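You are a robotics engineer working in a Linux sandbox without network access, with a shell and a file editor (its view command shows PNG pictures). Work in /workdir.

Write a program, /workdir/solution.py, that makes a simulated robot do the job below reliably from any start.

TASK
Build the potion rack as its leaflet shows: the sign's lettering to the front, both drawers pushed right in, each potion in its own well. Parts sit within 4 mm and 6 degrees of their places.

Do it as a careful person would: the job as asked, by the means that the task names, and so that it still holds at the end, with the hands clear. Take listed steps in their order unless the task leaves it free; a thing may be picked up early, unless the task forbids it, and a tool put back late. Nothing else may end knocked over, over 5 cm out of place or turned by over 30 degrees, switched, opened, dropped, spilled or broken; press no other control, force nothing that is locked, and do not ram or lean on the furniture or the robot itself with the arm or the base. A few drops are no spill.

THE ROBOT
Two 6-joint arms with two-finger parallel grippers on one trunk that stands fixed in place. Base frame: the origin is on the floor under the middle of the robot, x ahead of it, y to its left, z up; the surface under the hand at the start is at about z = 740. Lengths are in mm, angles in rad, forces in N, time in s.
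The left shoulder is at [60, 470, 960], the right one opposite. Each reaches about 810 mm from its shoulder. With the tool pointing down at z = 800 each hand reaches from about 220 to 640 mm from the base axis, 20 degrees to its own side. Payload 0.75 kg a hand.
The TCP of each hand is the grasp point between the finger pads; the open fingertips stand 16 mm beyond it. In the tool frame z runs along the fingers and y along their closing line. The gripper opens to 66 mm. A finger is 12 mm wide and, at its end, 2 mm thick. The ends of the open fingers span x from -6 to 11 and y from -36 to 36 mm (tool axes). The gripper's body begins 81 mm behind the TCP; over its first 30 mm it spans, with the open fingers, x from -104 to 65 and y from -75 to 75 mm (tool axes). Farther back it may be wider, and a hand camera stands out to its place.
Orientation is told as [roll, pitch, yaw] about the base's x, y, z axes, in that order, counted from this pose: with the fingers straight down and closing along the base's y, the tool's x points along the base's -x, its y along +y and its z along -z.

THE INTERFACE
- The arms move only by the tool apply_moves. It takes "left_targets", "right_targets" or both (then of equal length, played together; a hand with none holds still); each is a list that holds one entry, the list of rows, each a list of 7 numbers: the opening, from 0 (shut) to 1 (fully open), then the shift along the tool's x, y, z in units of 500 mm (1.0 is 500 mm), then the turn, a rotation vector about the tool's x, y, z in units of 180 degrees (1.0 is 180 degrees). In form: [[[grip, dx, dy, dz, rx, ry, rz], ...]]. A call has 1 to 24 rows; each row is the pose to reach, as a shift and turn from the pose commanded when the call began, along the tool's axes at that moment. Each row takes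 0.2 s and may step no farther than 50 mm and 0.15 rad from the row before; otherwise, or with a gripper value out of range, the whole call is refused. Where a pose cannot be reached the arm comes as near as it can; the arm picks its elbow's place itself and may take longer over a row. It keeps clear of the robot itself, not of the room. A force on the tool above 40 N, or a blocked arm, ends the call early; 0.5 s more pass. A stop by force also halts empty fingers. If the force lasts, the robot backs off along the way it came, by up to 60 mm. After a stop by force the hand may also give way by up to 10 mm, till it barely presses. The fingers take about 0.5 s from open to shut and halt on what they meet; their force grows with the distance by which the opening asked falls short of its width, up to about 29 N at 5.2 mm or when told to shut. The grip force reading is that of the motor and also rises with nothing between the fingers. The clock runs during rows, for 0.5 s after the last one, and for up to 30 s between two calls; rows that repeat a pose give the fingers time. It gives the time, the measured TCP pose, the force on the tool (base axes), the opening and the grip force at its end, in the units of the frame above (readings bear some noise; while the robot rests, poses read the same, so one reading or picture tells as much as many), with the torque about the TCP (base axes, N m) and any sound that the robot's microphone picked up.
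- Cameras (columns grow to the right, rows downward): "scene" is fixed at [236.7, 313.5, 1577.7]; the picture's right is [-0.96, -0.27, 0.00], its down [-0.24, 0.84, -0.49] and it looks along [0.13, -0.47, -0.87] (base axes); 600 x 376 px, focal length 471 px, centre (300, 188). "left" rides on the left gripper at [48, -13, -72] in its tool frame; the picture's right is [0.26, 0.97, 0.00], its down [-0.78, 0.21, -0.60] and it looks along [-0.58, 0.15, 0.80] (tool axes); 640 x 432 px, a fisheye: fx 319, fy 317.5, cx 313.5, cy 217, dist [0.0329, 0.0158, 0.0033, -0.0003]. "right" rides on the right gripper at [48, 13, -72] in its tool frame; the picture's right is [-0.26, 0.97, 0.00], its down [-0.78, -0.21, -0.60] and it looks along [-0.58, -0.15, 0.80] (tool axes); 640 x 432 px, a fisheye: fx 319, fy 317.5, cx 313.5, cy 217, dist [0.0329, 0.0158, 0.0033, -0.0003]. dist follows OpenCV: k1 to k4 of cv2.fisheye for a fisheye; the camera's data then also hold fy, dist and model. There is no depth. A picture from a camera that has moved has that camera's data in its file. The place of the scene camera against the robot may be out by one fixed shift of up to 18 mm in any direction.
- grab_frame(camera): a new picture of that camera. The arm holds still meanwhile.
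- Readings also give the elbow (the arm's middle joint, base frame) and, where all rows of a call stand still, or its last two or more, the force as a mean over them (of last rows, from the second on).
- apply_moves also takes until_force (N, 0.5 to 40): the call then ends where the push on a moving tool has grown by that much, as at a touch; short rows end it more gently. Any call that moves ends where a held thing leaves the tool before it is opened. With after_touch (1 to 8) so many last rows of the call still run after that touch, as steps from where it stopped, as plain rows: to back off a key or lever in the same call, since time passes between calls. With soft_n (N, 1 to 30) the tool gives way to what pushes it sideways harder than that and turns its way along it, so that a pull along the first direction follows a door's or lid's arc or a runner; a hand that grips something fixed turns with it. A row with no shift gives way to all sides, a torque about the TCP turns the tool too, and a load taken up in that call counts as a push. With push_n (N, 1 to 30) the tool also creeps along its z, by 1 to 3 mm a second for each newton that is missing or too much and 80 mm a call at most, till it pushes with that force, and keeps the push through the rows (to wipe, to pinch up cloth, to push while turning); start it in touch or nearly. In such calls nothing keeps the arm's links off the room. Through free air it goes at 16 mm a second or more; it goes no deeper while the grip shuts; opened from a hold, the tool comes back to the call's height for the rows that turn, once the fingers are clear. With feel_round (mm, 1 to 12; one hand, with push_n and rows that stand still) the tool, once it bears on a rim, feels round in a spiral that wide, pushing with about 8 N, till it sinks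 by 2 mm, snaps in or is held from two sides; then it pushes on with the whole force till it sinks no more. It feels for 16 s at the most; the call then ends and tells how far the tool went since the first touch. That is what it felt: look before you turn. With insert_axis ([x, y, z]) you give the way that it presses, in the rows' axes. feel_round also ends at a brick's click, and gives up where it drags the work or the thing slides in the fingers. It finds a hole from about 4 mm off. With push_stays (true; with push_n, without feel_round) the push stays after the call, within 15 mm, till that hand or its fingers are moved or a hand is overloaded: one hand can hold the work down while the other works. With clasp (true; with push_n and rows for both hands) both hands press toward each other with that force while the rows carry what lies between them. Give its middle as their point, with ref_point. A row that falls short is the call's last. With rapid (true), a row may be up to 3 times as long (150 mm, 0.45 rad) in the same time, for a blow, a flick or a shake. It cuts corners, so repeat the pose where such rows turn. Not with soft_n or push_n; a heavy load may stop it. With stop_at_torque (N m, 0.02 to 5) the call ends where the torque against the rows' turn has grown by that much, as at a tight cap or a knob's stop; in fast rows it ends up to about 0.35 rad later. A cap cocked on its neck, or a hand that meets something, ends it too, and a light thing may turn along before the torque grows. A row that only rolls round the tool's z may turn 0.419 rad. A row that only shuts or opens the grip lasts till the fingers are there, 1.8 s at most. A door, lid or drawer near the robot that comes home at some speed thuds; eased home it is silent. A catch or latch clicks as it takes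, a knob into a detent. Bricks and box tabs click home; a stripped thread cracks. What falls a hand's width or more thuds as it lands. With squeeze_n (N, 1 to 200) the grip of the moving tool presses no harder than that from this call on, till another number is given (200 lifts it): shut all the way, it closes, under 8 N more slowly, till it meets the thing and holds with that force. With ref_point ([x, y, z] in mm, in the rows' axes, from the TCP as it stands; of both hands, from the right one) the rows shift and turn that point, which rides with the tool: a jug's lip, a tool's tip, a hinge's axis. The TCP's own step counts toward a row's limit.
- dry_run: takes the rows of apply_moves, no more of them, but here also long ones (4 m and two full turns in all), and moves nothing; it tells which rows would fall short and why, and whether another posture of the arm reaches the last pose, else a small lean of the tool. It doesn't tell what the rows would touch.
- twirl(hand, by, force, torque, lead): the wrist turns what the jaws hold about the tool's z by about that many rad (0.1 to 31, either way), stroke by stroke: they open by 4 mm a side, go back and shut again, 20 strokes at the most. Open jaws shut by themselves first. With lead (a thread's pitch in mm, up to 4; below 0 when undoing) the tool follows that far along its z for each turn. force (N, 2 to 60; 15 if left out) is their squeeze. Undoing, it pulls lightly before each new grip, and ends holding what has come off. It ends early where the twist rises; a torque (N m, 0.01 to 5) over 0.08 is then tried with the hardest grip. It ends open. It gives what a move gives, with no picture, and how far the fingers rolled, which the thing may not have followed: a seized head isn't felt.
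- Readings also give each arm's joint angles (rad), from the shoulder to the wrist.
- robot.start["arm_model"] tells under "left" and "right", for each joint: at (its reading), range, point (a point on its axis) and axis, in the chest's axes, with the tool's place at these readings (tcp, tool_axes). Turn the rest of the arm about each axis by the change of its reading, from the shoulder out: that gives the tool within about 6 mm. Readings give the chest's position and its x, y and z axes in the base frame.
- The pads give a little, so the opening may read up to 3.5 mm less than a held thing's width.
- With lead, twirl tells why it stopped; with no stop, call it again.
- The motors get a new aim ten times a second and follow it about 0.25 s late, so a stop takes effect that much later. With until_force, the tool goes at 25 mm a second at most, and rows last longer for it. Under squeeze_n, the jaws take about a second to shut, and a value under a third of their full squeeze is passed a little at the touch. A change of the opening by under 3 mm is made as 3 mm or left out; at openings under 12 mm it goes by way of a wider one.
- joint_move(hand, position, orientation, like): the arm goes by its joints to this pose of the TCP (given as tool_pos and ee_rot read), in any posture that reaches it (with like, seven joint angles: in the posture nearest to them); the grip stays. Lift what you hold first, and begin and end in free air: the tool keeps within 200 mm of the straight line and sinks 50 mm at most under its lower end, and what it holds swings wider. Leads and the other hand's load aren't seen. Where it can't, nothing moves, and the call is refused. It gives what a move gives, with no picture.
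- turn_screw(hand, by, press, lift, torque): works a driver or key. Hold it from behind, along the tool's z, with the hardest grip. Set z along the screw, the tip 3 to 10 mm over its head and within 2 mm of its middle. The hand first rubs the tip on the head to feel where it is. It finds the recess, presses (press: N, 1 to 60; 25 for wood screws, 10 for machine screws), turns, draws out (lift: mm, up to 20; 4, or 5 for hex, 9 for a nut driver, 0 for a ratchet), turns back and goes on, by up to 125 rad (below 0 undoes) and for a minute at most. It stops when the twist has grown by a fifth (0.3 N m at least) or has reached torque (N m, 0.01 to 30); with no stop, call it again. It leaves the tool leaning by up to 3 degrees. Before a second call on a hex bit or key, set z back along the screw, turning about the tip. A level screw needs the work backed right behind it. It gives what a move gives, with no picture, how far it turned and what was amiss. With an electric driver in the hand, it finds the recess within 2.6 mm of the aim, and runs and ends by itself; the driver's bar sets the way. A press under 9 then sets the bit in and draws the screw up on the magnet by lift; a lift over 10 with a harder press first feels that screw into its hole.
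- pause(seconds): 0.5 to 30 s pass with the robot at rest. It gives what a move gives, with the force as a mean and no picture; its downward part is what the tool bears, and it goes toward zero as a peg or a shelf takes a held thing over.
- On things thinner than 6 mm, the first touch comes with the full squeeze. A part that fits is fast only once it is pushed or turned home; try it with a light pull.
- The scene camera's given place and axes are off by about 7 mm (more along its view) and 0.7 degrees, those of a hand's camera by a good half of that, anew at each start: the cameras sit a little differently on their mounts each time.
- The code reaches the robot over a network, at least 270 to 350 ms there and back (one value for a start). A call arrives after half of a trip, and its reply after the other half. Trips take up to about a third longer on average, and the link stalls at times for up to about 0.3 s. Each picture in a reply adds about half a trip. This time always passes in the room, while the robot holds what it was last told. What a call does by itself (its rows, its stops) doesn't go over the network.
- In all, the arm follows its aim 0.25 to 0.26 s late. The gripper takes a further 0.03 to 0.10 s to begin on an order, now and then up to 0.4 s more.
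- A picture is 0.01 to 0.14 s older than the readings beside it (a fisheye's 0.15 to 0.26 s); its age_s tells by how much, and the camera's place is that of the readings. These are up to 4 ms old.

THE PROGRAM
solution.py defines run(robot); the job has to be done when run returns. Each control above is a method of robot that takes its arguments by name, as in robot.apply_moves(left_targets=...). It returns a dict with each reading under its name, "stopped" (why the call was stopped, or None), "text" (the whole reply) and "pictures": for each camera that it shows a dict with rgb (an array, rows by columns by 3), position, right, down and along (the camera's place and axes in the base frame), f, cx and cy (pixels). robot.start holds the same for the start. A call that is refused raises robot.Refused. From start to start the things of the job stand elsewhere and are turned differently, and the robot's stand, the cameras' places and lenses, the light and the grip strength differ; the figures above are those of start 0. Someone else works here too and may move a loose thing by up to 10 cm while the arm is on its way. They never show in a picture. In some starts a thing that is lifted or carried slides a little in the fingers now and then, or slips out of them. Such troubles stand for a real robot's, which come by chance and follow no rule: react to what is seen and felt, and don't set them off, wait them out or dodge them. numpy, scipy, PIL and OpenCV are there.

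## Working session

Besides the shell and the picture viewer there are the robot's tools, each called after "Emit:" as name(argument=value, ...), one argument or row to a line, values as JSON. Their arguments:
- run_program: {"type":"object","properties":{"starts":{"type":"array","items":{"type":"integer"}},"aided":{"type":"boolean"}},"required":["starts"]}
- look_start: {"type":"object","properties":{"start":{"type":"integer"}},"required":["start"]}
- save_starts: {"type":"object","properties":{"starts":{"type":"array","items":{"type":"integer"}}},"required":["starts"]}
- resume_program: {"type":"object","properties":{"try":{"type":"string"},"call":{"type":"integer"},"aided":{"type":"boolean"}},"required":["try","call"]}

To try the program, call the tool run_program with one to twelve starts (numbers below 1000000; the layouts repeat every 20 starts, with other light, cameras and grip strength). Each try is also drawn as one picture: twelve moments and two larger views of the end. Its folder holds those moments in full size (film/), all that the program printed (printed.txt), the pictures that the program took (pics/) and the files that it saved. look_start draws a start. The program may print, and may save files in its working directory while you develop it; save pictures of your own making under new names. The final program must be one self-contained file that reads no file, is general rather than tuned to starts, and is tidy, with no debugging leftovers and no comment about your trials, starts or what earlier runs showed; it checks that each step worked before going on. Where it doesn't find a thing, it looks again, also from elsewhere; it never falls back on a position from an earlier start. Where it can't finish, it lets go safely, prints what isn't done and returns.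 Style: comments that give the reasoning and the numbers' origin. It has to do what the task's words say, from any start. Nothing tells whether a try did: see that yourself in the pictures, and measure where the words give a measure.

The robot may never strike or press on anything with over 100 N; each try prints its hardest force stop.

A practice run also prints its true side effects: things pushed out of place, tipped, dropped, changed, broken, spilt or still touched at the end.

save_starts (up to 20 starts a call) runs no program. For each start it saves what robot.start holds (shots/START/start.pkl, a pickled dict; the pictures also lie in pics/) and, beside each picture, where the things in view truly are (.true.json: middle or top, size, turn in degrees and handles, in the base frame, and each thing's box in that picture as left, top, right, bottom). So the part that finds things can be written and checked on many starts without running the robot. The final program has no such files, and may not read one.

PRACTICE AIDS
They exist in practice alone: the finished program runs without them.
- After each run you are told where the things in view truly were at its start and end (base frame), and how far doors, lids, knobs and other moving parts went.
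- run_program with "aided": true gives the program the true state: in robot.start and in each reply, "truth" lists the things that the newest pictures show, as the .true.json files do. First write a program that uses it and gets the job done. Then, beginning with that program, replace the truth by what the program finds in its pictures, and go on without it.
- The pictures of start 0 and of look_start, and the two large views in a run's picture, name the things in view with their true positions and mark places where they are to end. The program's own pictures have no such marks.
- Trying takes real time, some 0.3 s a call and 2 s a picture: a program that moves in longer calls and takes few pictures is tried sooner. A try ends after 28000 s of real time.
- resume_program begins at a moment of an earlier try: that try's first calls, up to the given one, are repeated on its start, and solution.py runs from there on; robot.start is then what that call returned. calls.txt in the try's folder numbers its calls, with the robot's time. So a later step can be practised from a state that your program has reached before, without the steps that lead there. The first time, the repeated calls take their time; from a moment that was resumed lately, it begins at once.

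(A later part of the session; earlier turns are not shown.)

```bash
cd /workdir && ls && wc -l src/*.py && ls runs | tail -20
```

```text
exp
pics
py
runs
shots
solution.py
src
start0
tmp
tools
   141 src/a_geom.py
   246 src/b_shapes.py
   358 src/c_vision.py
   195 src/d_arm.py
   167 src/e_bench.py
   179 src/f_plan.py
   155 src/g_route.py
   109 src/h_places.py
   137 src/i_act.py
   209 src/j_find.py
   132 src/k_seat.py
   114 src/l_stock.py
   122 src/m_job.py
  2264 total
020_start7
021_start7
022_start0
022_start1
022_start10
022_start13
022_start15
022_start18
022_start19
022_start2
022_start3
022_start4
022_start6
022_start9
023_start0
023_start11
024_start23
024_start24
024_start26
024_start33
```

```bash
cd /workdir && cat src/a_geom.py src/b_shapes.py src/c_vision.py
```

```text
import collections
import functools
import itertools

import cv2
import numpy as np
from scipy.ndimage import gaussian_filter
from scipy.spatial.transform import Rotation

# ----------------------------------------------------------------------------
# Poses (4 x 4 matrices, mm) and the arms' kinematics
# ----------------------------------------------------------------------------

DEG = np.pi / 180
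EX, EY, EZ = np.eye(3)
RANDOM = np.random.default_rng(0)
FINGERS_DOWN = np.diag([-1.0, 1.0, -1.0])  # the tool's axes at roll = pitch = yaw = 0


def rot(vector):
    return cv2.Rodrigues(np.asarray(vector, float))[0]


def rotvec(matrix):
    return Rotation.from_matrix(matrix).as_rotvec()


def pose(at=(0, 0, 0), axes=None):
    result = np.eye(4)
    result[:3, 3] = at
    if axes is not None:
        result[:3, :3] = axes
    return result


def shift(x=0.0, y=0.0, z=0.0):
    return pose((x, y, z))


def turn(axis, degrees):
    return pose(axes=rot(np.asarray(axis) * degrees * DEG))


def inv(a):
    return pose(-a[:3, :3].T @ a[:3, 3], a[:3, :3].T)


def apply(a, points):
    return np.asarray(points) @ a[:3, :3].T + a[:3, 3]


def from_twist(twist):
    """The pose of a shift (mm) and a rotation vector (rad)."""
    return pose(twist[:3], rot(twist[3:]))


def to_twist(a):
    return np.concatenate([a[:3, 3], rotvec(a[:3, :3])])


def twist_map(frame):
    """Turns a small twist in a frame's axes into the same motion in the axes in which the frame is given."""
    axes = frame[:3, :3]
    return np.block([[axes, np.cross(frame[:3, 3], axes.T).T], [0 * axes, axes]])


def apart(a, b):
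    """Distance (mm) and angle (degrees) between two poses."""
    twist = to_twist(inv(a) @ b)
    return np.linalg.norm(twist[:3]), np.linalg.norm(twist[3:]) / DEG


def between(a, b, share):
    """The pose that share of the way along the straight line from a to b."""
    return a @ from_twist(to_twist(inv(a) @ b) * share)


def unit(vectors):
    return vectors / (np.linalg.norm(vectors, axis=-1, keepdims=True) + 1e-12)


def squared_up(axes):
    """The rotation nearest to a matrix of rounded axes."""
    left, _, right = np.linalg.svd(axes)
    return left @ right


# Link lengths as they follow from the joints' points in robot.start["arm_model"].
UPPER_ARM, UPPER_ARM_KINK = np.hypot(300, 60), np.arctan2(60, 300)
FOREARM, HAND = 300.0, 199.8


class Kinematics:
    """Waist, shoulder, elbow, forearm roll, wrist pitch and wrist roll of one arm."""

    def __init__(self, model, chest):
        self.shoulder = np.asarray(chest, float) + model["point"][1]
        self.hand_sign = np.sign(model["axis"][0][2])  # the left arm is the right one's mirror image
        self.limits = np.delete(np.array(model["range"]), 2, axis=0)  # the third joint is a dummy

    def frames(self, q):
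        """The joints' points and axes (6 x 3 each) and the tool's pose."""
        sign = self.hand_sign
        waist = rot(EZ * sign * q[0])
        elbow = self.shoulder + waist @ rot(EY * (q[1] + UPPER_ARM_KINK)) @ EZ * UPPER_ARM
        forearm = waist @ rot(EY * (q[1] + q[2]))
        wrist = elbow + forearm[:, 2] * FOREARM
        rolled = forearm @ rot(EZ * sign * q[3])
        tool = rolled @ rot(EY * q[4]) @ rot(EZ * sign * q[5])
        points = np.array([self.shoulder, self.shoulder, elbow, wrist, wrist, wrist])
        axes = np.array([EZ * sign, waist[:, 1], waist[:, 1], forearm[:, 2] * sign, rolled[:, 1], tool[:, 2] * sign])
        return points, axes, pose(wrist + tool[:, 2] * HAND, tool)

    def tool(self, q):
        return self.frames(q)[2]

    def jacobian(self, q):
        """The tool's twist, in its own axes, for each joint's turn."""
        points, axes, tool = self.frames(q)
        return np.hstack([np.cross(axes, tool[:3, 3] - points) @ tool[:3, :3], axes @ tool[:3, :3]]).T

    def stretch(self, tools):
        """How far the wrist is from the shoulder; the straight arm gives 606 mm."""
        return np.linalg.norm(tools[..., :3, 3] - HAND * tools[..., :3, 2] - self.shoulder, axis=-1)

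    def joints(self, tools):
        """The elbow-up joint angles for one pose or a stack of poses."""
        wrist = tools[..., :3, 3] - HAND * tools[..., :3, 2] - self.shoulder
        heading = np.arctan2(wrist[..., 1], wrist[..., 0])
        cosine = ((wrist ** 2).sum(-1) - UPPER_ARM ** 2 - FOREARM ** 2) / (2 * UPPER_ARM * FOREARM)
        bend = np.arccos(np.clip(cosine, -1, 1))
        lean = (np.arctan2(np.hypot(wrist[..., 0], wrist[..., 1]), wrist[..., 2])
                - np.arctan2(FOREARM * np.sin(bend), UPPER_ARM + FOREARM * np.cos(bend)))
        (ch, sh), (cp, sp) = ((np.cos(angle), np.sin(angle)) for angle in (heading, lean + bend))
        forearm_axes = np.stack([ch * cp, sh * cp, -sp, -sh, ch, 0 * ch, ch * sp, sh * sp, cp], -1)
        hand = forearm_axes.reshape(*heading.shape, 3, 3) @ tools[..., :3, :3]
        sign = self.hand_sign
        return np.stack([sign * heading, lean - UPPER_ARM_KINK, bend + UPPER_ARM_KINK,
                         sign * np.arctan2(hand[..., 1, 2], hand[..., 0, 2]),
                         np.arccos(np.clip(hand[..., 2, 2], -1, 1)),
                         sign * np.arctan2(hand[..., 2, 1], -hand[..., 2, 0])], -1)
from a_geom import *

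# ----------------------------------------------------------------------------
# Shapes of the kit and of the gripper, built from convex solids
# ----------------------------------------------------------------------------

# Colours of faces that look up and of upright ones, as the hand cameras show them in neutral
# light. Slots and wells are drawn as flat patches of their own, darker colour.
COLOURS = {
    "board": ((202, 151, 92), (110, 75, 38)),
    "mat": ((108, 152, 113), (108, 152, 113)),
    "bench": ((222, 180, 120), (130, 100, 62)),
    "plinth": ((209, 143, 98), (95, 52, 26)),
    "slot": ((62, 32, 20), (62, 32, 20)),
    "green": ((92, 128, 92), (50, 72, 45)),
    "wood": ((248, 206, 143), (132, 99, 58)),
    "floor": ((190, 157, 111), (132, 99, 58)),
    "hole": ((80, 57, 32), (80, 57, 32)),
    "well": ((155, 122, 80), (155, 122, 80)),
    "purple": ((150, 110, 175), (72, 43, 76)),
    "sign": ((105, 98, 88), (45, 34, 25)),
    "label": ((200, 165, 105), (142, 112, 72)),
    "cork": ((218, 168, 102), (148, 106, 56)),
    "red potion": ((195, 48, 35), (143, 38, 22)),
    "yellow potion": ((232, 183, 30), (170, 125, 18)),
    "green potion": ((68, 158, 52), (55, 105, 30)),
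    "blue potion": ((62, 95, 180), (56, 66, 115)),
    "black": ((45, 42, 40), (35, 32, 30)),
}
MATERIAL = {name: index for index, name in enumerate(COLOURS)}
PATCH = 0.02  # thickness of a flat patch: it only has to win against the face under it


def box(x, y, z, material):
    """A solid is two or more rings of corners, joined point by point, and a material."""
    ring = [(x[0], y[0]), (x[1], y[0]), (x[1], y[1]), (x[0], y[1])]
    return [(*p, z[0]) for p in ring], [(*p, z[1]) for p in ring], material


def about(middle, width):
    return middle - width / 2, middle + width / 2


def lathe(profile, material, at=(0, 0), corners=20):
    """A solid of revolution about z, from pairs of radius and height."""
    angles = np.arange(corners) * 2 * np.pi / corners
    ring = np.stack([np.cos(angles), np.sin(angles), 0 * angles], 1)
    return *(ring * radius + (*at, z) for radius, z in profile), material


def moved(where, solid):
    return *(apply(where, ring) for ring in solid[:-1]), solid[-1]


class Shape:
    """A rigid thing: its faces' planes, for rays and clearances, and sample points along its edges.

    Rough solids hide what lies behind them and are kept clear of, but their edges are not measured.
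    """

    def __init__(self, solids, rough=(), spacing=3.0):
        planes, first, materials, corners, edges, wires = [], [], [], [], [], []
        for index, (*rings, material) in enumerate([*solids, *rough]):
            points, start = np.vstack(rings).astype(float), len(corners)
            numbers = np.arange(len(points)).reshape(len(rings), -1).tolist()
            faces = [numbers[0], numbers[-1]]
            faces += [[a[k - 1], a[k], b[k], b[k - 1]] for a, b in zip(numbers, numbers[1:]) for k in range(len(a))]
            first.append(len(planes))
            materials.append(MATERIAL[material])
            corners.extend(points)
            bordering = {}
            for face in faces:
                middle = points[face].mean(0)
                normal = unit(np.cross(points[face] - middle, np.roll(points[face], -1, 0) - middle).sum(0))
                normal *= np.sign(normal @ (middle - points.mean(0)))
                planes.append([*normal, -normal @ middle])
                for pair in zip(face, face[1:] + face[:1]):
                    bordering.setdefault(tuple(sorted(pair)), []).append(normal)
            for (a, b), normals in bordering.items():
                length = np.linalg.norm(points[a] - points[b])
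                wires.extend(np.linspace(points[a], points[b], int(length / 7) + 2))
                samples = int(min(length / spacing, 10 + length / (3 * spacing)) + 0.5) if index < len(solids) else 0
                edges += [(start + a, start + b, (k + 0.5) / samples, index, *normals[0], *normals[1])
                          for k in range(samples)]
        self.planes, self.first = np.array(planes), np.array(first)
        self.materials, self.corners = np.array(materials), np.array(corners)
        self.wires = np.array(wires)[np.unique(np.round(np.array(wires) / 3), axis=0, return_index=True)[1]]
        self.is_rough = np.arange(len(first)) >= len(solids)
        self.low, self.high = self.corners.min(0), self.corners.max(0)
        self.middle, self.radius = (self.low + self.high) / 2, np.linalg.norm(self.high - self.low) / 2
        edges = np.array(edges).reshape(-1, 10)
        self._set_edges(edges)
        self._set_edges(edges[self._showing(edges[:, 3].astype(int))])

    def _set_edges(self, edges):
        self.edges = edges
        a, b = self.corners[edges[:, 0].astype(int)], self.corners[edges[:, 1].astype(int)]
        self.points, self.tangents = a + (b - a) * edges[:, 2:3], unit(b - a)
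        self.normals = edges[:, 4:7], edges[:, 7:10]

    def _showing(self, owners):
        """Drops the seams where two solids of one material merge into a flat face."""
        first, second = self.normals
        filled = np.ones(len(owners), int)
        for a, b in (1, 1), (1, -1), (-1, 1):
            inside = self.gaps(self.points + 0.004 * (a * first + b * second)) < 0
            filled += (inside & (self.materials == self.materials[owners, None])).any(1)
        return filled % 2 == 1

    def gaps(self, points):
        """Each point's distance from each solid (never overrated); below 0 inside it."""
        return np.maximum.reduceat(points @ self.planes[:, :3].T + self.planes[:, 3], self.first, axis=1)

    def cast(self, origin, rays):
        """The depth at which each ray enters the shape, the solid and the face's normal there."""
        slope = rays.astype(np.float32) @ self.planes[:, :3].T.astype(np.float32)
        slope[slope == 0] = 1e-9
        depth = -(self.planes[:, :3] @ origin + self.planes[:, 3]).astype(np.float32) / slope
        entries = np.where(slope < 0, depth, -np.inf)
        enter = np.maximum.reduceat(entries, self.first, axis=1)
        leave = np.minimum.reduceat(np.where(slope > 0, depth, np.inf), self.first, axis=1)
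        enter[(enter > leave) | (enter < 0)] = np.inf
        solid = enter.argmin(1)
        nearest = enter[np.arange(len(rays)), solid]
        return nearest, solid, self.planes[(entries == nearest[:, None]).argmax(1), :3]


# All of the kit's measures were taken from close hand-camera pictures. Every part is described
# as it stands in the finished rack: x to the back, y to the left, z up from its lowest face.

PLAY = 0.8  # by so much slots, holes and wells are wider than what goes into them
PLATE = 8.0  # thickness of the sides and the divider
PLINTH_TOP = 20.0
SIDE_Y, WELL_Y = 66.0, 28.0
WELL_FLOOR = 5.0  # the wood left under a well


def plinth_solids():
    """Three slots take the plates' tabs, and a rib stops the drawers."""
    patch = PLINTH_TOP, PLINTH_TOP + PATCH
    return [box((-80, 80), (-95, 95), (0, PLINTH_TOP), "plinth"),
            box((23, 28), (-58, 58), (PLINTH_TOP, 30), "plinth"),
            box(about(-13, 44 + PLAY), about(0, PLATE + PLAY), patch, "slot"),
            *(box(about(5, 70 + PLAY), about(y, PLATE + PLAY), patch, "slot") for y in (-SIDE_Y, SIDE_Y))]


def side_solids():
    """The tab, two steps and the post, then the treads' two pegs and the prongs of the sign's fork."""
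    outline = (((-36, 34), (0, 14)), ((-56, -12), (14, 50)), ((-12, 32), (14, 92)), ((32, 56), (14, 152)),
               ((-42, -28), (50, 62)), ((2, 16), (92, 104)), ((32, 40.6), (152, 164)), ((47.4, 56), (152, 164)))
    return [box(x, about(0, PLATE), z, "green") for x, z in outline]


def divider_solids():
    return [box((-22, 22), about(0, PLATE), (0, 14), "green"), box((-35, 35), about(0, PLATE), (14, 49), "green")]


def tread_solids():
    top, bottom = (14, 14 + PATCH), (-PATCH, 0)
    return [box((-21, 21), (-83, 83), (0, 14), "wood"),
            *(box(about(0, 14 + PLAY), about(y, PLATE + PLAY), z, "hole")
              for y in (-SIDE_Y, SIDE_Y) for z in (top, bottom)),
            *(lathe([(11.8, z) for z in top], "well", (0, y), 12) for y in (-WELL_Y, WELL_Y))]


def sign_solids():
    """The top is half an ellipse. Two notches straddle the sides' posts."""
    angles = np.linspace(0, np.pi, 11)
    outline = [(88, 8), *zip(88 * np.cos(angles), 25.5 + 14.5 * np.sin(angles)), (-88, 8)]
    notch = about(SIDE_Y, PLATE + PLAY)
    return [([(-3, y, z) for y, z in outline], [(3, y, z) for y, z in outline], "sign"),
            *(box((-3, 3), y, (0, 8), "sign") for y in ((-88, -notch[1]), (-notch[0], notch[0]), (notch[1], 88))),
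            box((-3 - PATCH, -3), (-55, 55), (5, 32), "label")]


def drawer_solids():
    """Three walls, the floor, the front and its knob."""
    forward = shift(z=18) @ turn(EY, 90)
    return [box((-25, 42.5), (-28.5, -25.5), (0, 31), "wood"),
            box((-25, 42.5), (25.5, 28.5), (0, 31), "wood"),
            box((39.5, 42.5), (-25.5, 25.5), (0, 31), "wood"),
            box((-25, 39.5), (-25.5, 25.5), (0, 3.5), "floor"),
            box((-29.7, -25), (-28.5, 28.5), (0, 34), "purple"),
            moved(forward, lathe(((6, -42.5), (6, -36)), "wood", corners=14)),
            moved(forward, lathe(((3, -36), (3, -29.7)), "wood", corners=12))]


def potion_solids(name):
    """Body, neck, lip and cork."""
    return [lathe(((10.85, 0), (10.85, 28), (9, 32.8), (5.9, 36.5), (4.3, 37.6)), name),
            lathe(((4.3, 37.6), (4.3, 42.9)), name, corners=14),
            lathe(((4.3, 42.9), (5.6, 43.7)), name, corners=14),
            lathe(((3.4, 43.7), (4.2, 50)), "cork", corners=14)]


# The pairs of rails on the board: the plate that they hold upright, their middle, its yaw and their length.
< truncated lines 338-481 >
...(apply(inv(self.camera.pose), points))

    def rays(self, pixels):
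        """Unit rays through pixels, in the base frame."""
        flat = (pixels - self.centre) / self.focal
        radius = np.linalg.norm(flat, axis=-1, keepdims=True) + 1e-9
        angles = np.linspace(0, 1.45, 600)
        angle = np.interp(radius, self._radius(angles), angles)
        return np.concatenate([flat / radius * np.sin(angle), np.cos(angle)], -1) @ self.camera.pose[:3, :3].T

    def shows(self, pixels, border=4):
        """The fisheye's corners are black beyond 1.13 focal lengths from the centre."""
        inside = ((pixels > border) & (pixels < self.size - 1 - border)).all(-1)
        return inside & (np.linalg.norm((pixels - self.centre) / self.focal, axis=-1) < 1.11)

    def sample(self, pixels):
        grid = np.asarray(pixels, np.float32).reshape(-1, pixels.shape[-2], 2)
        colours = cv2.remap(self.light, grid, None, cv2.INTER_LINEAR, borderMode=cv2.BORDER_REPLICATE)
        return colours.reshape(*pixels.shape[:-1], 3)

    def render(self, bodies, pixels):
        """What the model shows at pixels: depth, body, material, upward part of the normal, roughness."""
        rays, eye = self.rays(pixels), self.camera.pose[:3, 3]
        depth, upward = np.full(len(rays), np.inf), np.zeros(len(rays))
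        owner, material, rough = np.full(len(rays), -1), np.full(len(rays), -1), np.zeros(len(rays), bool)
        for index, body in enumerate([*bodies, *self.foreground]):
            where, shape = body.pose, body.shape
            to_middle = apply(where, shape.middle) - eye
            slack = to_middle @ to_middle - shape.radius ** 2
            near = np.flatnonzero(rays @ to_middle > (np.sqrt(slack) if slack > 0 else -np.inf))
            if len(near):
                reach, solid, normal = shape.cast(apply(inv(where), eye), rays[near] @ where[:3, :3])
                nearer = reach < depth[near]
                near, solid = near[nearer], solid[nearer]
                depth[near], owner[near], upward[near] = reach[nearer], index, normal[nearer] @ where[2, :3]
                material[near], rough[near] = shape.materials[solid], shape.is_rough[solid]
        return depth, owner, material, upward, rough


class Edges:
    """The model's edge points that a view should show, and the colours expected on their two sides."""

    BESIDE = 2.0  # px: far enough from an edge to be clear of its blur

    def __init__(self, view, bodies, measured):
        self.view, self.bodies = view, bodies
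        eye = view.camera.pose[:3, 3]
        found = []
        for index, body in enumerate(bodies):
            if body in measured:
                shape, where = body.shape, body.pose
                to_eye = apply(inv(where), eye) - shape.points
                first, second = ((normal * to_eye).sum(1) > 0 for normal in shape.normals)
                crease = (shape.normals[0] * shape.normals[1]).sum(1) < 0.6
                keep = np.flatnonzero((first != second) | (first & crease))
                found.append(np.column_stack([np.full(len(keep), index), keep, apply(where, shape.points[keep]),
                                              shape.tangents[keep] @ where[:3, :3].T]))
        found = np.vstack(found)
        pixels = view.pixels(found[:, 2:5])
        along = view.pixels(found[:, 2:5] + 0.1 * found[:, 5:]) - pixels
        # Points closer together than a pixel, or off the picture, tell nothing.
        keep = view.shows(pixels) & (np.linalg.norm(along, axis=1) > 0.03)
        found, pixels, along = found[keep], pixels[keep], unit(along[keep])
        across = along[:, ::-1] * (1, -1)

        offsets = np.array([-self.BESIDE - 0.6, -0.25, 0.25, self.BESIDE + 0.6])
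        beside = pixels + offsets[:, None, None] * across
        depth, _, material, upward, rough = (a.reshape(4, -1) for a in view.render(bodies, beside.reshape(-1, 2)))
        mean, deviation = (a.reshape(4, -1, 3) for a in expected_tones(material.ravel(), upward.ravel()))
        known = material >= 0
        mean[~known] = 0
        # An edge counts where it is in plain sight, has some contrast, and no second edge runs close by.
        step = np.linalg.norm((mean[2] - mean[1]) / TONE_SPREAD[0], axis=1)
        other = np.linalg.norm((mean[[0, 3]] - mean[[1, 2]]) / TONE_SPREAD[0], axis=2).max(0)
        distance = np.linalg.norm(found[:, 2:5] - eye, axis=1)
        keep = (depth[1:3].max(0) > distance - 1.5) & ~rough.any(0) & (step > 1) & (other < 0.5 * step)
        keep &= np.abs(depth[1:3] - distance).min(0) < 6
        self.owner, self.index = found[keep, 0].astype(int), found[keep, 1].astype(int)
        self.pixels, self.along, self.across = pixels[keep], along[keep], across[keep]
        self.mean, self.deviation, self.known = mean[::3, keep], deviation[::3, keep], known[::3, keep]
        self.material, self.upward, self.contrast = material[::3, keep], upward[::3, keep], step[keep]
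        # The shapes are good to about 0.25 mm, which is more than a pixel for what is near the lens.
        self.slack = np.hypot(1, 0.25 * view.focal[0] / distance[keep])

    def points(self):
        points = np.zeros((len(self.owner), 3))
        for index in np.unique(self.owner):
            body, mine = self.bodies[index], self.owner == index
            points[mine] = apply(body.pose, body.shape.points[self.index[mine]])
        return points

    def offsets(self):
        """How far across the edge each point has moved since it was first projected, in px."""
        return ((self.view.pixels(self.points()) - self.pixels) * self.across).sum(1)

    def jacobian(self, unknowns):
        """The offsets' change with the twists of the unknown bodies."""
        points, view = self.points(), self.view
        gradient = ((view.pixels(points + 0.01 * np.eye(3)[:, None]) - view.pixels(points)) * self.across).sum(2).T * 100
        result = np.zeros((len(points), 6 * len(unknowns)))
        for column, unknown in enumerate(unknowns):
            carries = np.array([unknown in body.chain() for body in self.bodies])[self.owner]
            sign = carries[:, None] - float(unknown in view.camera.chain())
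            where = unknown.pose
            twist = np.hstack([gradient @ where[:3, :3], np.cross(points - where[:3, 3], gradient) @ where[:3, :3]])
            result[:, 6 * column:6 * column + 6] = sign * twist
        return result

    def search(self, reach):
        """Scores every half pixel within reach of each point as the place of its edge."""
        pad = int(2 * self.BESIDE)
        steps = np.arange(-2 * reach - pad, 2 * reach + pad + 1) / 2
        line = self.pixels[:, None] + steps[:, None] * self.across[:, None]
        colours = sum(self.view.sample(line + k * self.along[:, None]) for k in (-1.2, 0, 1.2)) / 3
        tone = tones(colours ** (1 / GAMMA)) - self.view.cast
        sides = tone[:, :-2 * pad], tone[:, 2 * pad:]
        score = 1.0
        for own, other in (0, 1), (1, 0):
            # Against an unknown background, any colour will do but the thing's own.
            fits = likeness(sides[own], self.mean[own][:, None], self.deviation[own][:, None])
            differs = 1 - 0.8 * likeness(sides[own], sides[other], 2 * TONE_SPREAD[0])
            score = score * np.where(self.known[own][:, None], fits, differs)
        seen, wanted = (sides[1] - sides[0]) / TONE_SPREAD[0], (self.mean[1] - self.mean[0]) / TONE_SPREAD[0]
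        agree = np.clip((unit(seen) * unit(wanted)[:, None]).sum(2), 0, 1)
        strength = (seen ** 2).sum(2)
        score = np.sqrt(score) * np.where(self.known.all(0)[:, None], agree, 1) * strength / (strength + 0.5)

        # The edge itself is where the colour changes fastest.
        change = colours[:, pad + 2:2 - pad] - colours[:, pad - 2:-pad - 2]
        slope = np.linalg.norm(change, axis=2)
        before, here, after = slope[:, :-2], slope[:, 1:-1], slope[:, 2:]
        peak = (here > before) & (here >= after) & self.view.shows(line[:, pad + 1:-pad - 1])
        self.places = steps[pad + 1:-pad - 1] + 0.25 * (after - before) / np.maximum(2 * here - before - after, 1e-6)
        self.scores = np.where(peak, score[:, 1:-1], 0)
        self.sides = [side[:, 1:-1] for side in sides]

    def match(self, offsets, blur):
        """The best candidate near each offset: its place, its weight and its index."""
        blur = np.maximum(blur, 0.75 * self.slack)[:, None]
        weight = self.scores * np.exp(-0.5 * np.minimum(((self.places - offsets[:, None]) / blur) ** 2, 50))
        best = weight.argmax(1)
        rows = np.arange(len(best))
        return self.places[rows, best], weight[rows, best] / (weight[rows, best] + 0.15), best

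    def worth(self, blur):
        """A table of what it is worth to move each point by each half-pixel step."""
        kernel = np.exp(-0.5 * (np.arange(-int(6 * blur), int(6 * blur) + 1) / (2 * blur)) ** 2)
        return np.log1p(np.minimum(cv2.filter2D(self.scores, -1, kernel[None], borderType=cv2.BORDER_CONSTANT), 1) / 0.3)

    def balance(self):
        """Learns the picture's brightness and colour cast from the faces beside well-matched edges."""
        _, weight, best = self.match(self.offsets(), 1.0)
        seen = np.stack([side[np.arange(len(best)), best] for side in self.sides])
        use = self.known & (self.upward > 0.7) & (weight > 0.4) & (TONE_SLACK[self.material] == 1)
        use &= self.material != MATERIAL["black"]
        if use.sum() > 30:
            self.view.cast += np.median((seen - self.mean)[use], axis=0)


class Fit:
    """Moves the doubtful bodies until the model's edges lie on those of the pictures."""

    NOISE = 1.0  # px; neighbouring points err alike, so this is several times one point's scatter

    def __init__(self, views, bodies, measured):
        self.views, self.bodies, self.measured = views, bodies, measured
        chains = [link for body in [*measured, *(view.camera for view in views)] for link in body.chain()]
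        self.unknowns = [body for body in dict.fromkeys(chains) if body.doubt is not None]
        self.priors = [body.local.copy() for body in self.unknowns]
        size = 6 * len(self.unknowns)
        self.prior_doubt = np.zeros((size, size))
        for k, body in enumerate(self.unknowns):
            self.prior_doubt[6 * k:6 * k + 6, 6 * k:6 * k + 6] = body.doubt + spread(1e-3, 1e-3)
        self.prior_weight = np.linalg.inv(self.prior_doubt)
        self.doubt = self.prior_doubt

    def run(self, balance=False):
        reach = self._look(self.prior_doubt)
        if reach > 5:
            self._explore(self.prior_doubt, reach)
            self._look(reach=max(6, reach // 3))
            self._explore(self.prior_doubt / 9, max(6, reach // 3))
        self._settle(3.0, 2.0, 1.5, 1.0)
        for edges in self.edges * balance:
            edges.balance()
        self._look(reach=5)
        self._settle(1.5, 1.0, 0.8, 0.7)
        self.results = [body.local.copy() for body in self.unknowns]
        self.matched = [edges.match(edges.offsets(), 0.8)[1] > 0.45 for edges in self.edges]
        return self

    def restore(self, poses):
        """Puts the bodies back to self.priors or to self.results."""
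        for body, local in zip(self.unknowns, poses):
            body.local = local.copy()

    def _departure(self):
        return np.concatenate([to_twist(inv(prior) @ body.local) for body, prior in zip(self.unknowns, self.priors)])

    def _move(self, step):
        for k, body in enumerate(self.unknowns):
            body.local = body.local @ from_twist(step[6 * k:6 * k + 6])

    def _look(self, doubt=None, reach=None):
        self.edges = [Edges(view, self.bodies, self.measured) for view in self.views]
        self.edges = [edges for edges in self.edges if len(edges.owner)]
        if reach is None:
            jacobians = [edges.jacobian(self.unknowns) for edges in self.edges]
            wander = np.concatenate([np.sqrt(((j @ doubt) * j).sum(1)) for j in jacobians] + [[1.0]])
            reach = int(np.clip(3 * np.percentile(wander, 90), 5, 60))
        for edges in self.edges:
            edges.search(reach)
        return reach

    def _explore(self, doubt, reach):
        """Cross-entropy search, which does not get caught on the nearest edge as the fine fit would."""
        if not self.edges:
            return
        jacobian = np.vstack([edges.jacobian(self.unknowns) for edges in self.edges])
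        rows = np.unique(np.linspace(0, len(jacobian) - 1, 500).astype(int))
        jacobian, departure = jacobian[rows], self._departure()
        mean = np.zeros(len(doubt))
        for blur in np.geomspace(max(reach / 8, 1.5), 1.2, 4):
            table = np.vstack([edges.worth(blur) for edges in self.edges])[rows]
            table[:, [0, -1]] = 0
            for _ in range(3):
                steps = mean + RANDOM.standard_normal((700, len(mean))) @ np.linalg.cholesky(doubt).T
                columns = np.clip(2 * steps @ jacobian.T + table.shape[1] / 2, 0, table.shape[1] - 1).astype(int)
                total = departure + steps
                value = table[np.arange(len(rows)), columns].sum(1) - ((total @ self.prior_weight) * total).sum(1)
                best = steps[np.argsort(-value)[:50]]
                doubt = 0.75 * (best - mean).T @ (best - mean) / len(best) + 0.2 * doubt
                mean = best.mean(0)
        self._move(mean)

    def _settle(self, *blurs):
        for blur in blurs:
            normal, pull = self.prior_weight.copy(), -self.prior_weight @ self._departure()
            for edges in self.edges:
                offsets, jacobian = edges.offsets(), edges.jacobian(self.unknowns)
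                places, weight, _ = edges.match(offsets, blur)
                weighted = jacobian.T * weight / (self.NOISE * edges.slack) ** 2
                normal += weighted @ jacobian
                pull += weighted @ (places - offsets)
            self.doubt = np.linalg.inv(normal)
            self._move(self.doubt @ pull)

    def support(self, *bodies):
        """How many of these bodies' edge points should show, and the share that was found. Faint ones count less."""
        expected = found = 0.0
        for edges, matched in zip(self.edges, self.matched):
            mine = np.isin(edges.owner, [self.bodies.index(body) for body in bodies if body in self.bodies])
            weight = mine * np.minimum(edges.contrast / 4, 1) ** 2
            expected += weight.sum()
            found += weight @ matched
        return round(expected), found / max(expected, 1)

    def doubt_of(self, body):
        k = 6 * self.unknowns.index(body)
        return self.doubt[k:k + 6, k:k + 6]

    def misses(self, body, share, count=10):
        """A part in place has two thirds of its edge points or more, less in shadow; chance gives a quarter."""
        expected, found = self.support(body)
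        return expected >= count and found < share
```

```bash
cd /workdir && sed -n 190,246p src/b_shapes.py; sed -n 1,92p src/c_vision.py
```

```text
    return [lathe(((10.85, 0), (10.85, 28), (9, 32.8), (5.9, 36.5), (4.3, 37.6)), name),
            lathe(((4.3, 37.6), (4.3, 42.9)), name, corners=14),
            lathe(((4.3, 42.9), (5.6, 43.7)), name, corners=14),
            lathe(((3.4, 43.7), (4.2, 50)), "cork", corners=14)]


# The pairs of rails on the board: the plate that they hold upright, their middle, its yaw and their length.
RAILS = (("side", 30, 244, 90, 80), ("side", 90, 256, 90, 80), ("divider", 60, 148, 0, 52), ("sign", 93, -222, 0, 180))


def board_solids():
    """The board, with its rails and the stops at the plinth's corners."""
    rails = []
    for name, x, y, yaw, length in RAILS:
        where, half = shift(x, y) @ turn(EZ, yaw + 90 * (name == "sign")), 6 if name == "sign" else 7
        rails += [moved(where, box(about(0, length), about(side * half, 5), (0, 12), "wood")) for side in (-1, 1)]
    stops = [box(about(x * 73, 28), about(y * 88, 28), (0, 8), "wood") for x in (-1, 1) for y in (-1, 1)]
    return [box((-175, 125), (-330, 330), (-8, 0), "board")], rails + stops


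def unexplored_solids():
    """Where loose parts may stand before they have been seen; a side, the tallest, is 164 mm high."""
    return [box((-200, 140), (-360, 360), (0, 170), "wood")]


def ground_solids():
    return [box((-210, 160), (-270, 270), (-9, -8), "mat"), box((-230, 420), (-900, 550), (-50, -9), "bench")]


def surroundings_solids():
    """Room that is left alone, in the rack's frame: the bench, the leaflet's place and a towel's."""
    leaflet = [box((back, 420), (-480, 480), (z, z), "wood")[0] for back, z in ((140, -9), (280, 270))]
    return [box((-260, 420), (-700, 700), (-60, -9), "wood"), (*leaflet, "wood"), box((40, 240), (-640, -345), (-9, 70), "wood")]


def stand_solids():
    """The robot's own stand, from the shoulders, as dry runs tell it (115 mm ahead, 127 below), with 10 mm to spare."""
    return [box((-400, 125), (-800, 800), (-300, -117), "black")]


def finger_solids(side):
    """One finger in the tool's frame with the gripper shut: the measured wedge and the rough rest."""
    def ring(x, y, z):
        return [(a, side * b, c) for a, b, c in box(x, y, (z, z), "black")[0]]

    end, middle = ring((-0.6, 9.3), (-0.3, 1.3), 16), ring((-13.2, 16.8), (3.1, 15.9), -20)
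    knuckle = ring((-27, 27), (5, 27), -50)
    return [(end, middle, "black")], [(middle, knuckle, "black"),
                                      (ring((-31, 33), (5, 29), -50), ring((-31, 33), (5, 29), -81), "black")]


def palm_solids(hand_sign):
    """Crossbar, wrist, the large camera block and the small camera, in the tool's frame."""
    return [box((-36, 26), (-75, 75), (-112, -81), "black"),
            box((-36, 32), (-30, 30), (-225, -112), "black"),
            box((-106, -36), (-34, 34), (-138, -86), "black"),
            box((26, 66), about(13 * hand_sign, 26), (-98, -70), "black")]
from b_shapes import *

# ----------------------------------------------------------------------------
# Fitting the shapes to pictures
# ----------------------------------------------------------------------------


def spread(mm, degrees, frame=np.eye(4)):
    """The covariance of a twist from its standard deviations along and about the axes of a frame."""
    effect = twist_map(frame) * np.concatenate([np.ones(3) * mm, np.ones(3) * degrees * DEG])
    return effect @ effect.T


class Body:
    """A frame that rides on its parent (or stands in the base frame), perhaps with a shape.

    doubt is the covariance of its pose, as a twist in its own axes; None holds it fixed.
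    """

    def __init__(self, name, local, shape=None, parent=None, doubt=None):
        self.name, self.local, self.shape, self.parent, self.doubt = name, local, shape, parent, doubt

    @property
    def pose(self):
        return self.local if self.parent is None else self.parent.pose @ self.local

    def put(self, where, parent, doubt):
        self.local = where if parent is None else inv(parent.pose) @ where
        self.parent, self.doubt = parent, doubt

    def chain(self):
        return [self] + ([] if self.parent is None else self.parent.chain())


def camera_pose(picture):
    return pose(picture["position"], squared_up(np.column_stack([picture[axis] for axis in ("right", "down", "along")])))


def tones(rgb):
    """Log brightness and two log colour ratios: light and colour cast only shift them."""
    red, green, blue = np.moveaxis(np.log(np.asarray(rgb, np.float32) + 10), -1, 0)
    return np.stack([(red + green + blue) / 3, red - green, green - blue], -1)


GAMMA = 1.5  # with this exponent, tabs and their slots measure the same from both sides
TONES = tones(list(COLOURS.values()))  # material, (facing up, upright), tone
TONE_SPREAD = np.array([[0.22, 0.07, 0.10], [0.38, 0.13, 0.20]])  # upright faces take on the colours round them
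TONE_SLACK = np.array([2.2 if "potion" in name else 1.5 if name in ("slot", "hole", "well", "purple") else 1.0
                       for name in COLOURS])


def expected_tones(materials, upward):
    share = np.clip(upward, 0, 1)[:, None]
    mean = TONES[materials, 0] * share + TONES[materials, 1] * (1 - share)
    return mean, (TONE_SPREAD[0] * share + TONE_SPREAD[1] * (1 - share)) * TONE_SLACK[materials, None]


def likeness(tone, mean, deviation):
    """1 for the expected colour, falling off slowly enough to forgive shadows and gloss."""
    return 1 / (1 + (((tone - mean) / deviation) ** 2).sum(-1) / 9) ** 2


class View:
    """One picture with its lens and the body of its camera (x right, y down, z along)."""

    def __init__(self, picture, camera, cast=(0, 0, 0)):
        self.camera, self.cast, self.foreground = camera, np.array(cast, float), []
        # The lens blurs light, not grey values: edges are only unbiased with the gamma undone.
        self.light = cv2.GaussianBlur(np.asarray(picture["rgb"], np.float32) ** GAMMA, (0, 0), 0.6)
        self.rgb = self.light ** (1 / GAMMA)
        self.focal = np.array([picture["f"], picture.get("fy", picture["f"])])
        self.centre = np.array([picture["cx"], picture["cy"]])
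        self.bend = np.array([1, *picture["dist"]]) if picture.get("model") == "fisheye" else None
        self.size = np.array(self.rgb.shape[1::-1])

    def freeze(self, foreground, doubt):
        """Keeps the camera, and the bodies that hid part of the picture, where they were when it was taken."""
        self.camera = Body(self.camera.name, self.camera.pose, doubt=doubt)
        self.foreground = [Body(body.name, inv(self.camera.pose) @ body.pose, body.shape, self.camera) for body in foreground]
        return self

    def _radius(self, angle):
        if self.bend is None:
            return np.tan(np.minimum(angle, 1.5))
        return angle * np.polyval(self.bend[::-1], angle ** 2)

    def project(self, points):
        """Pixels of points that are given in the camera's frame."""
        off_axis = np.hypot(points[..., 0], points[..., 1]) + 1e-9
        scale = self._radius(np.arctan2(off_axis, points[..., 2])) / off_axis
        return points[..., :2] * scale[..., None] * self.focal + self.centre
```

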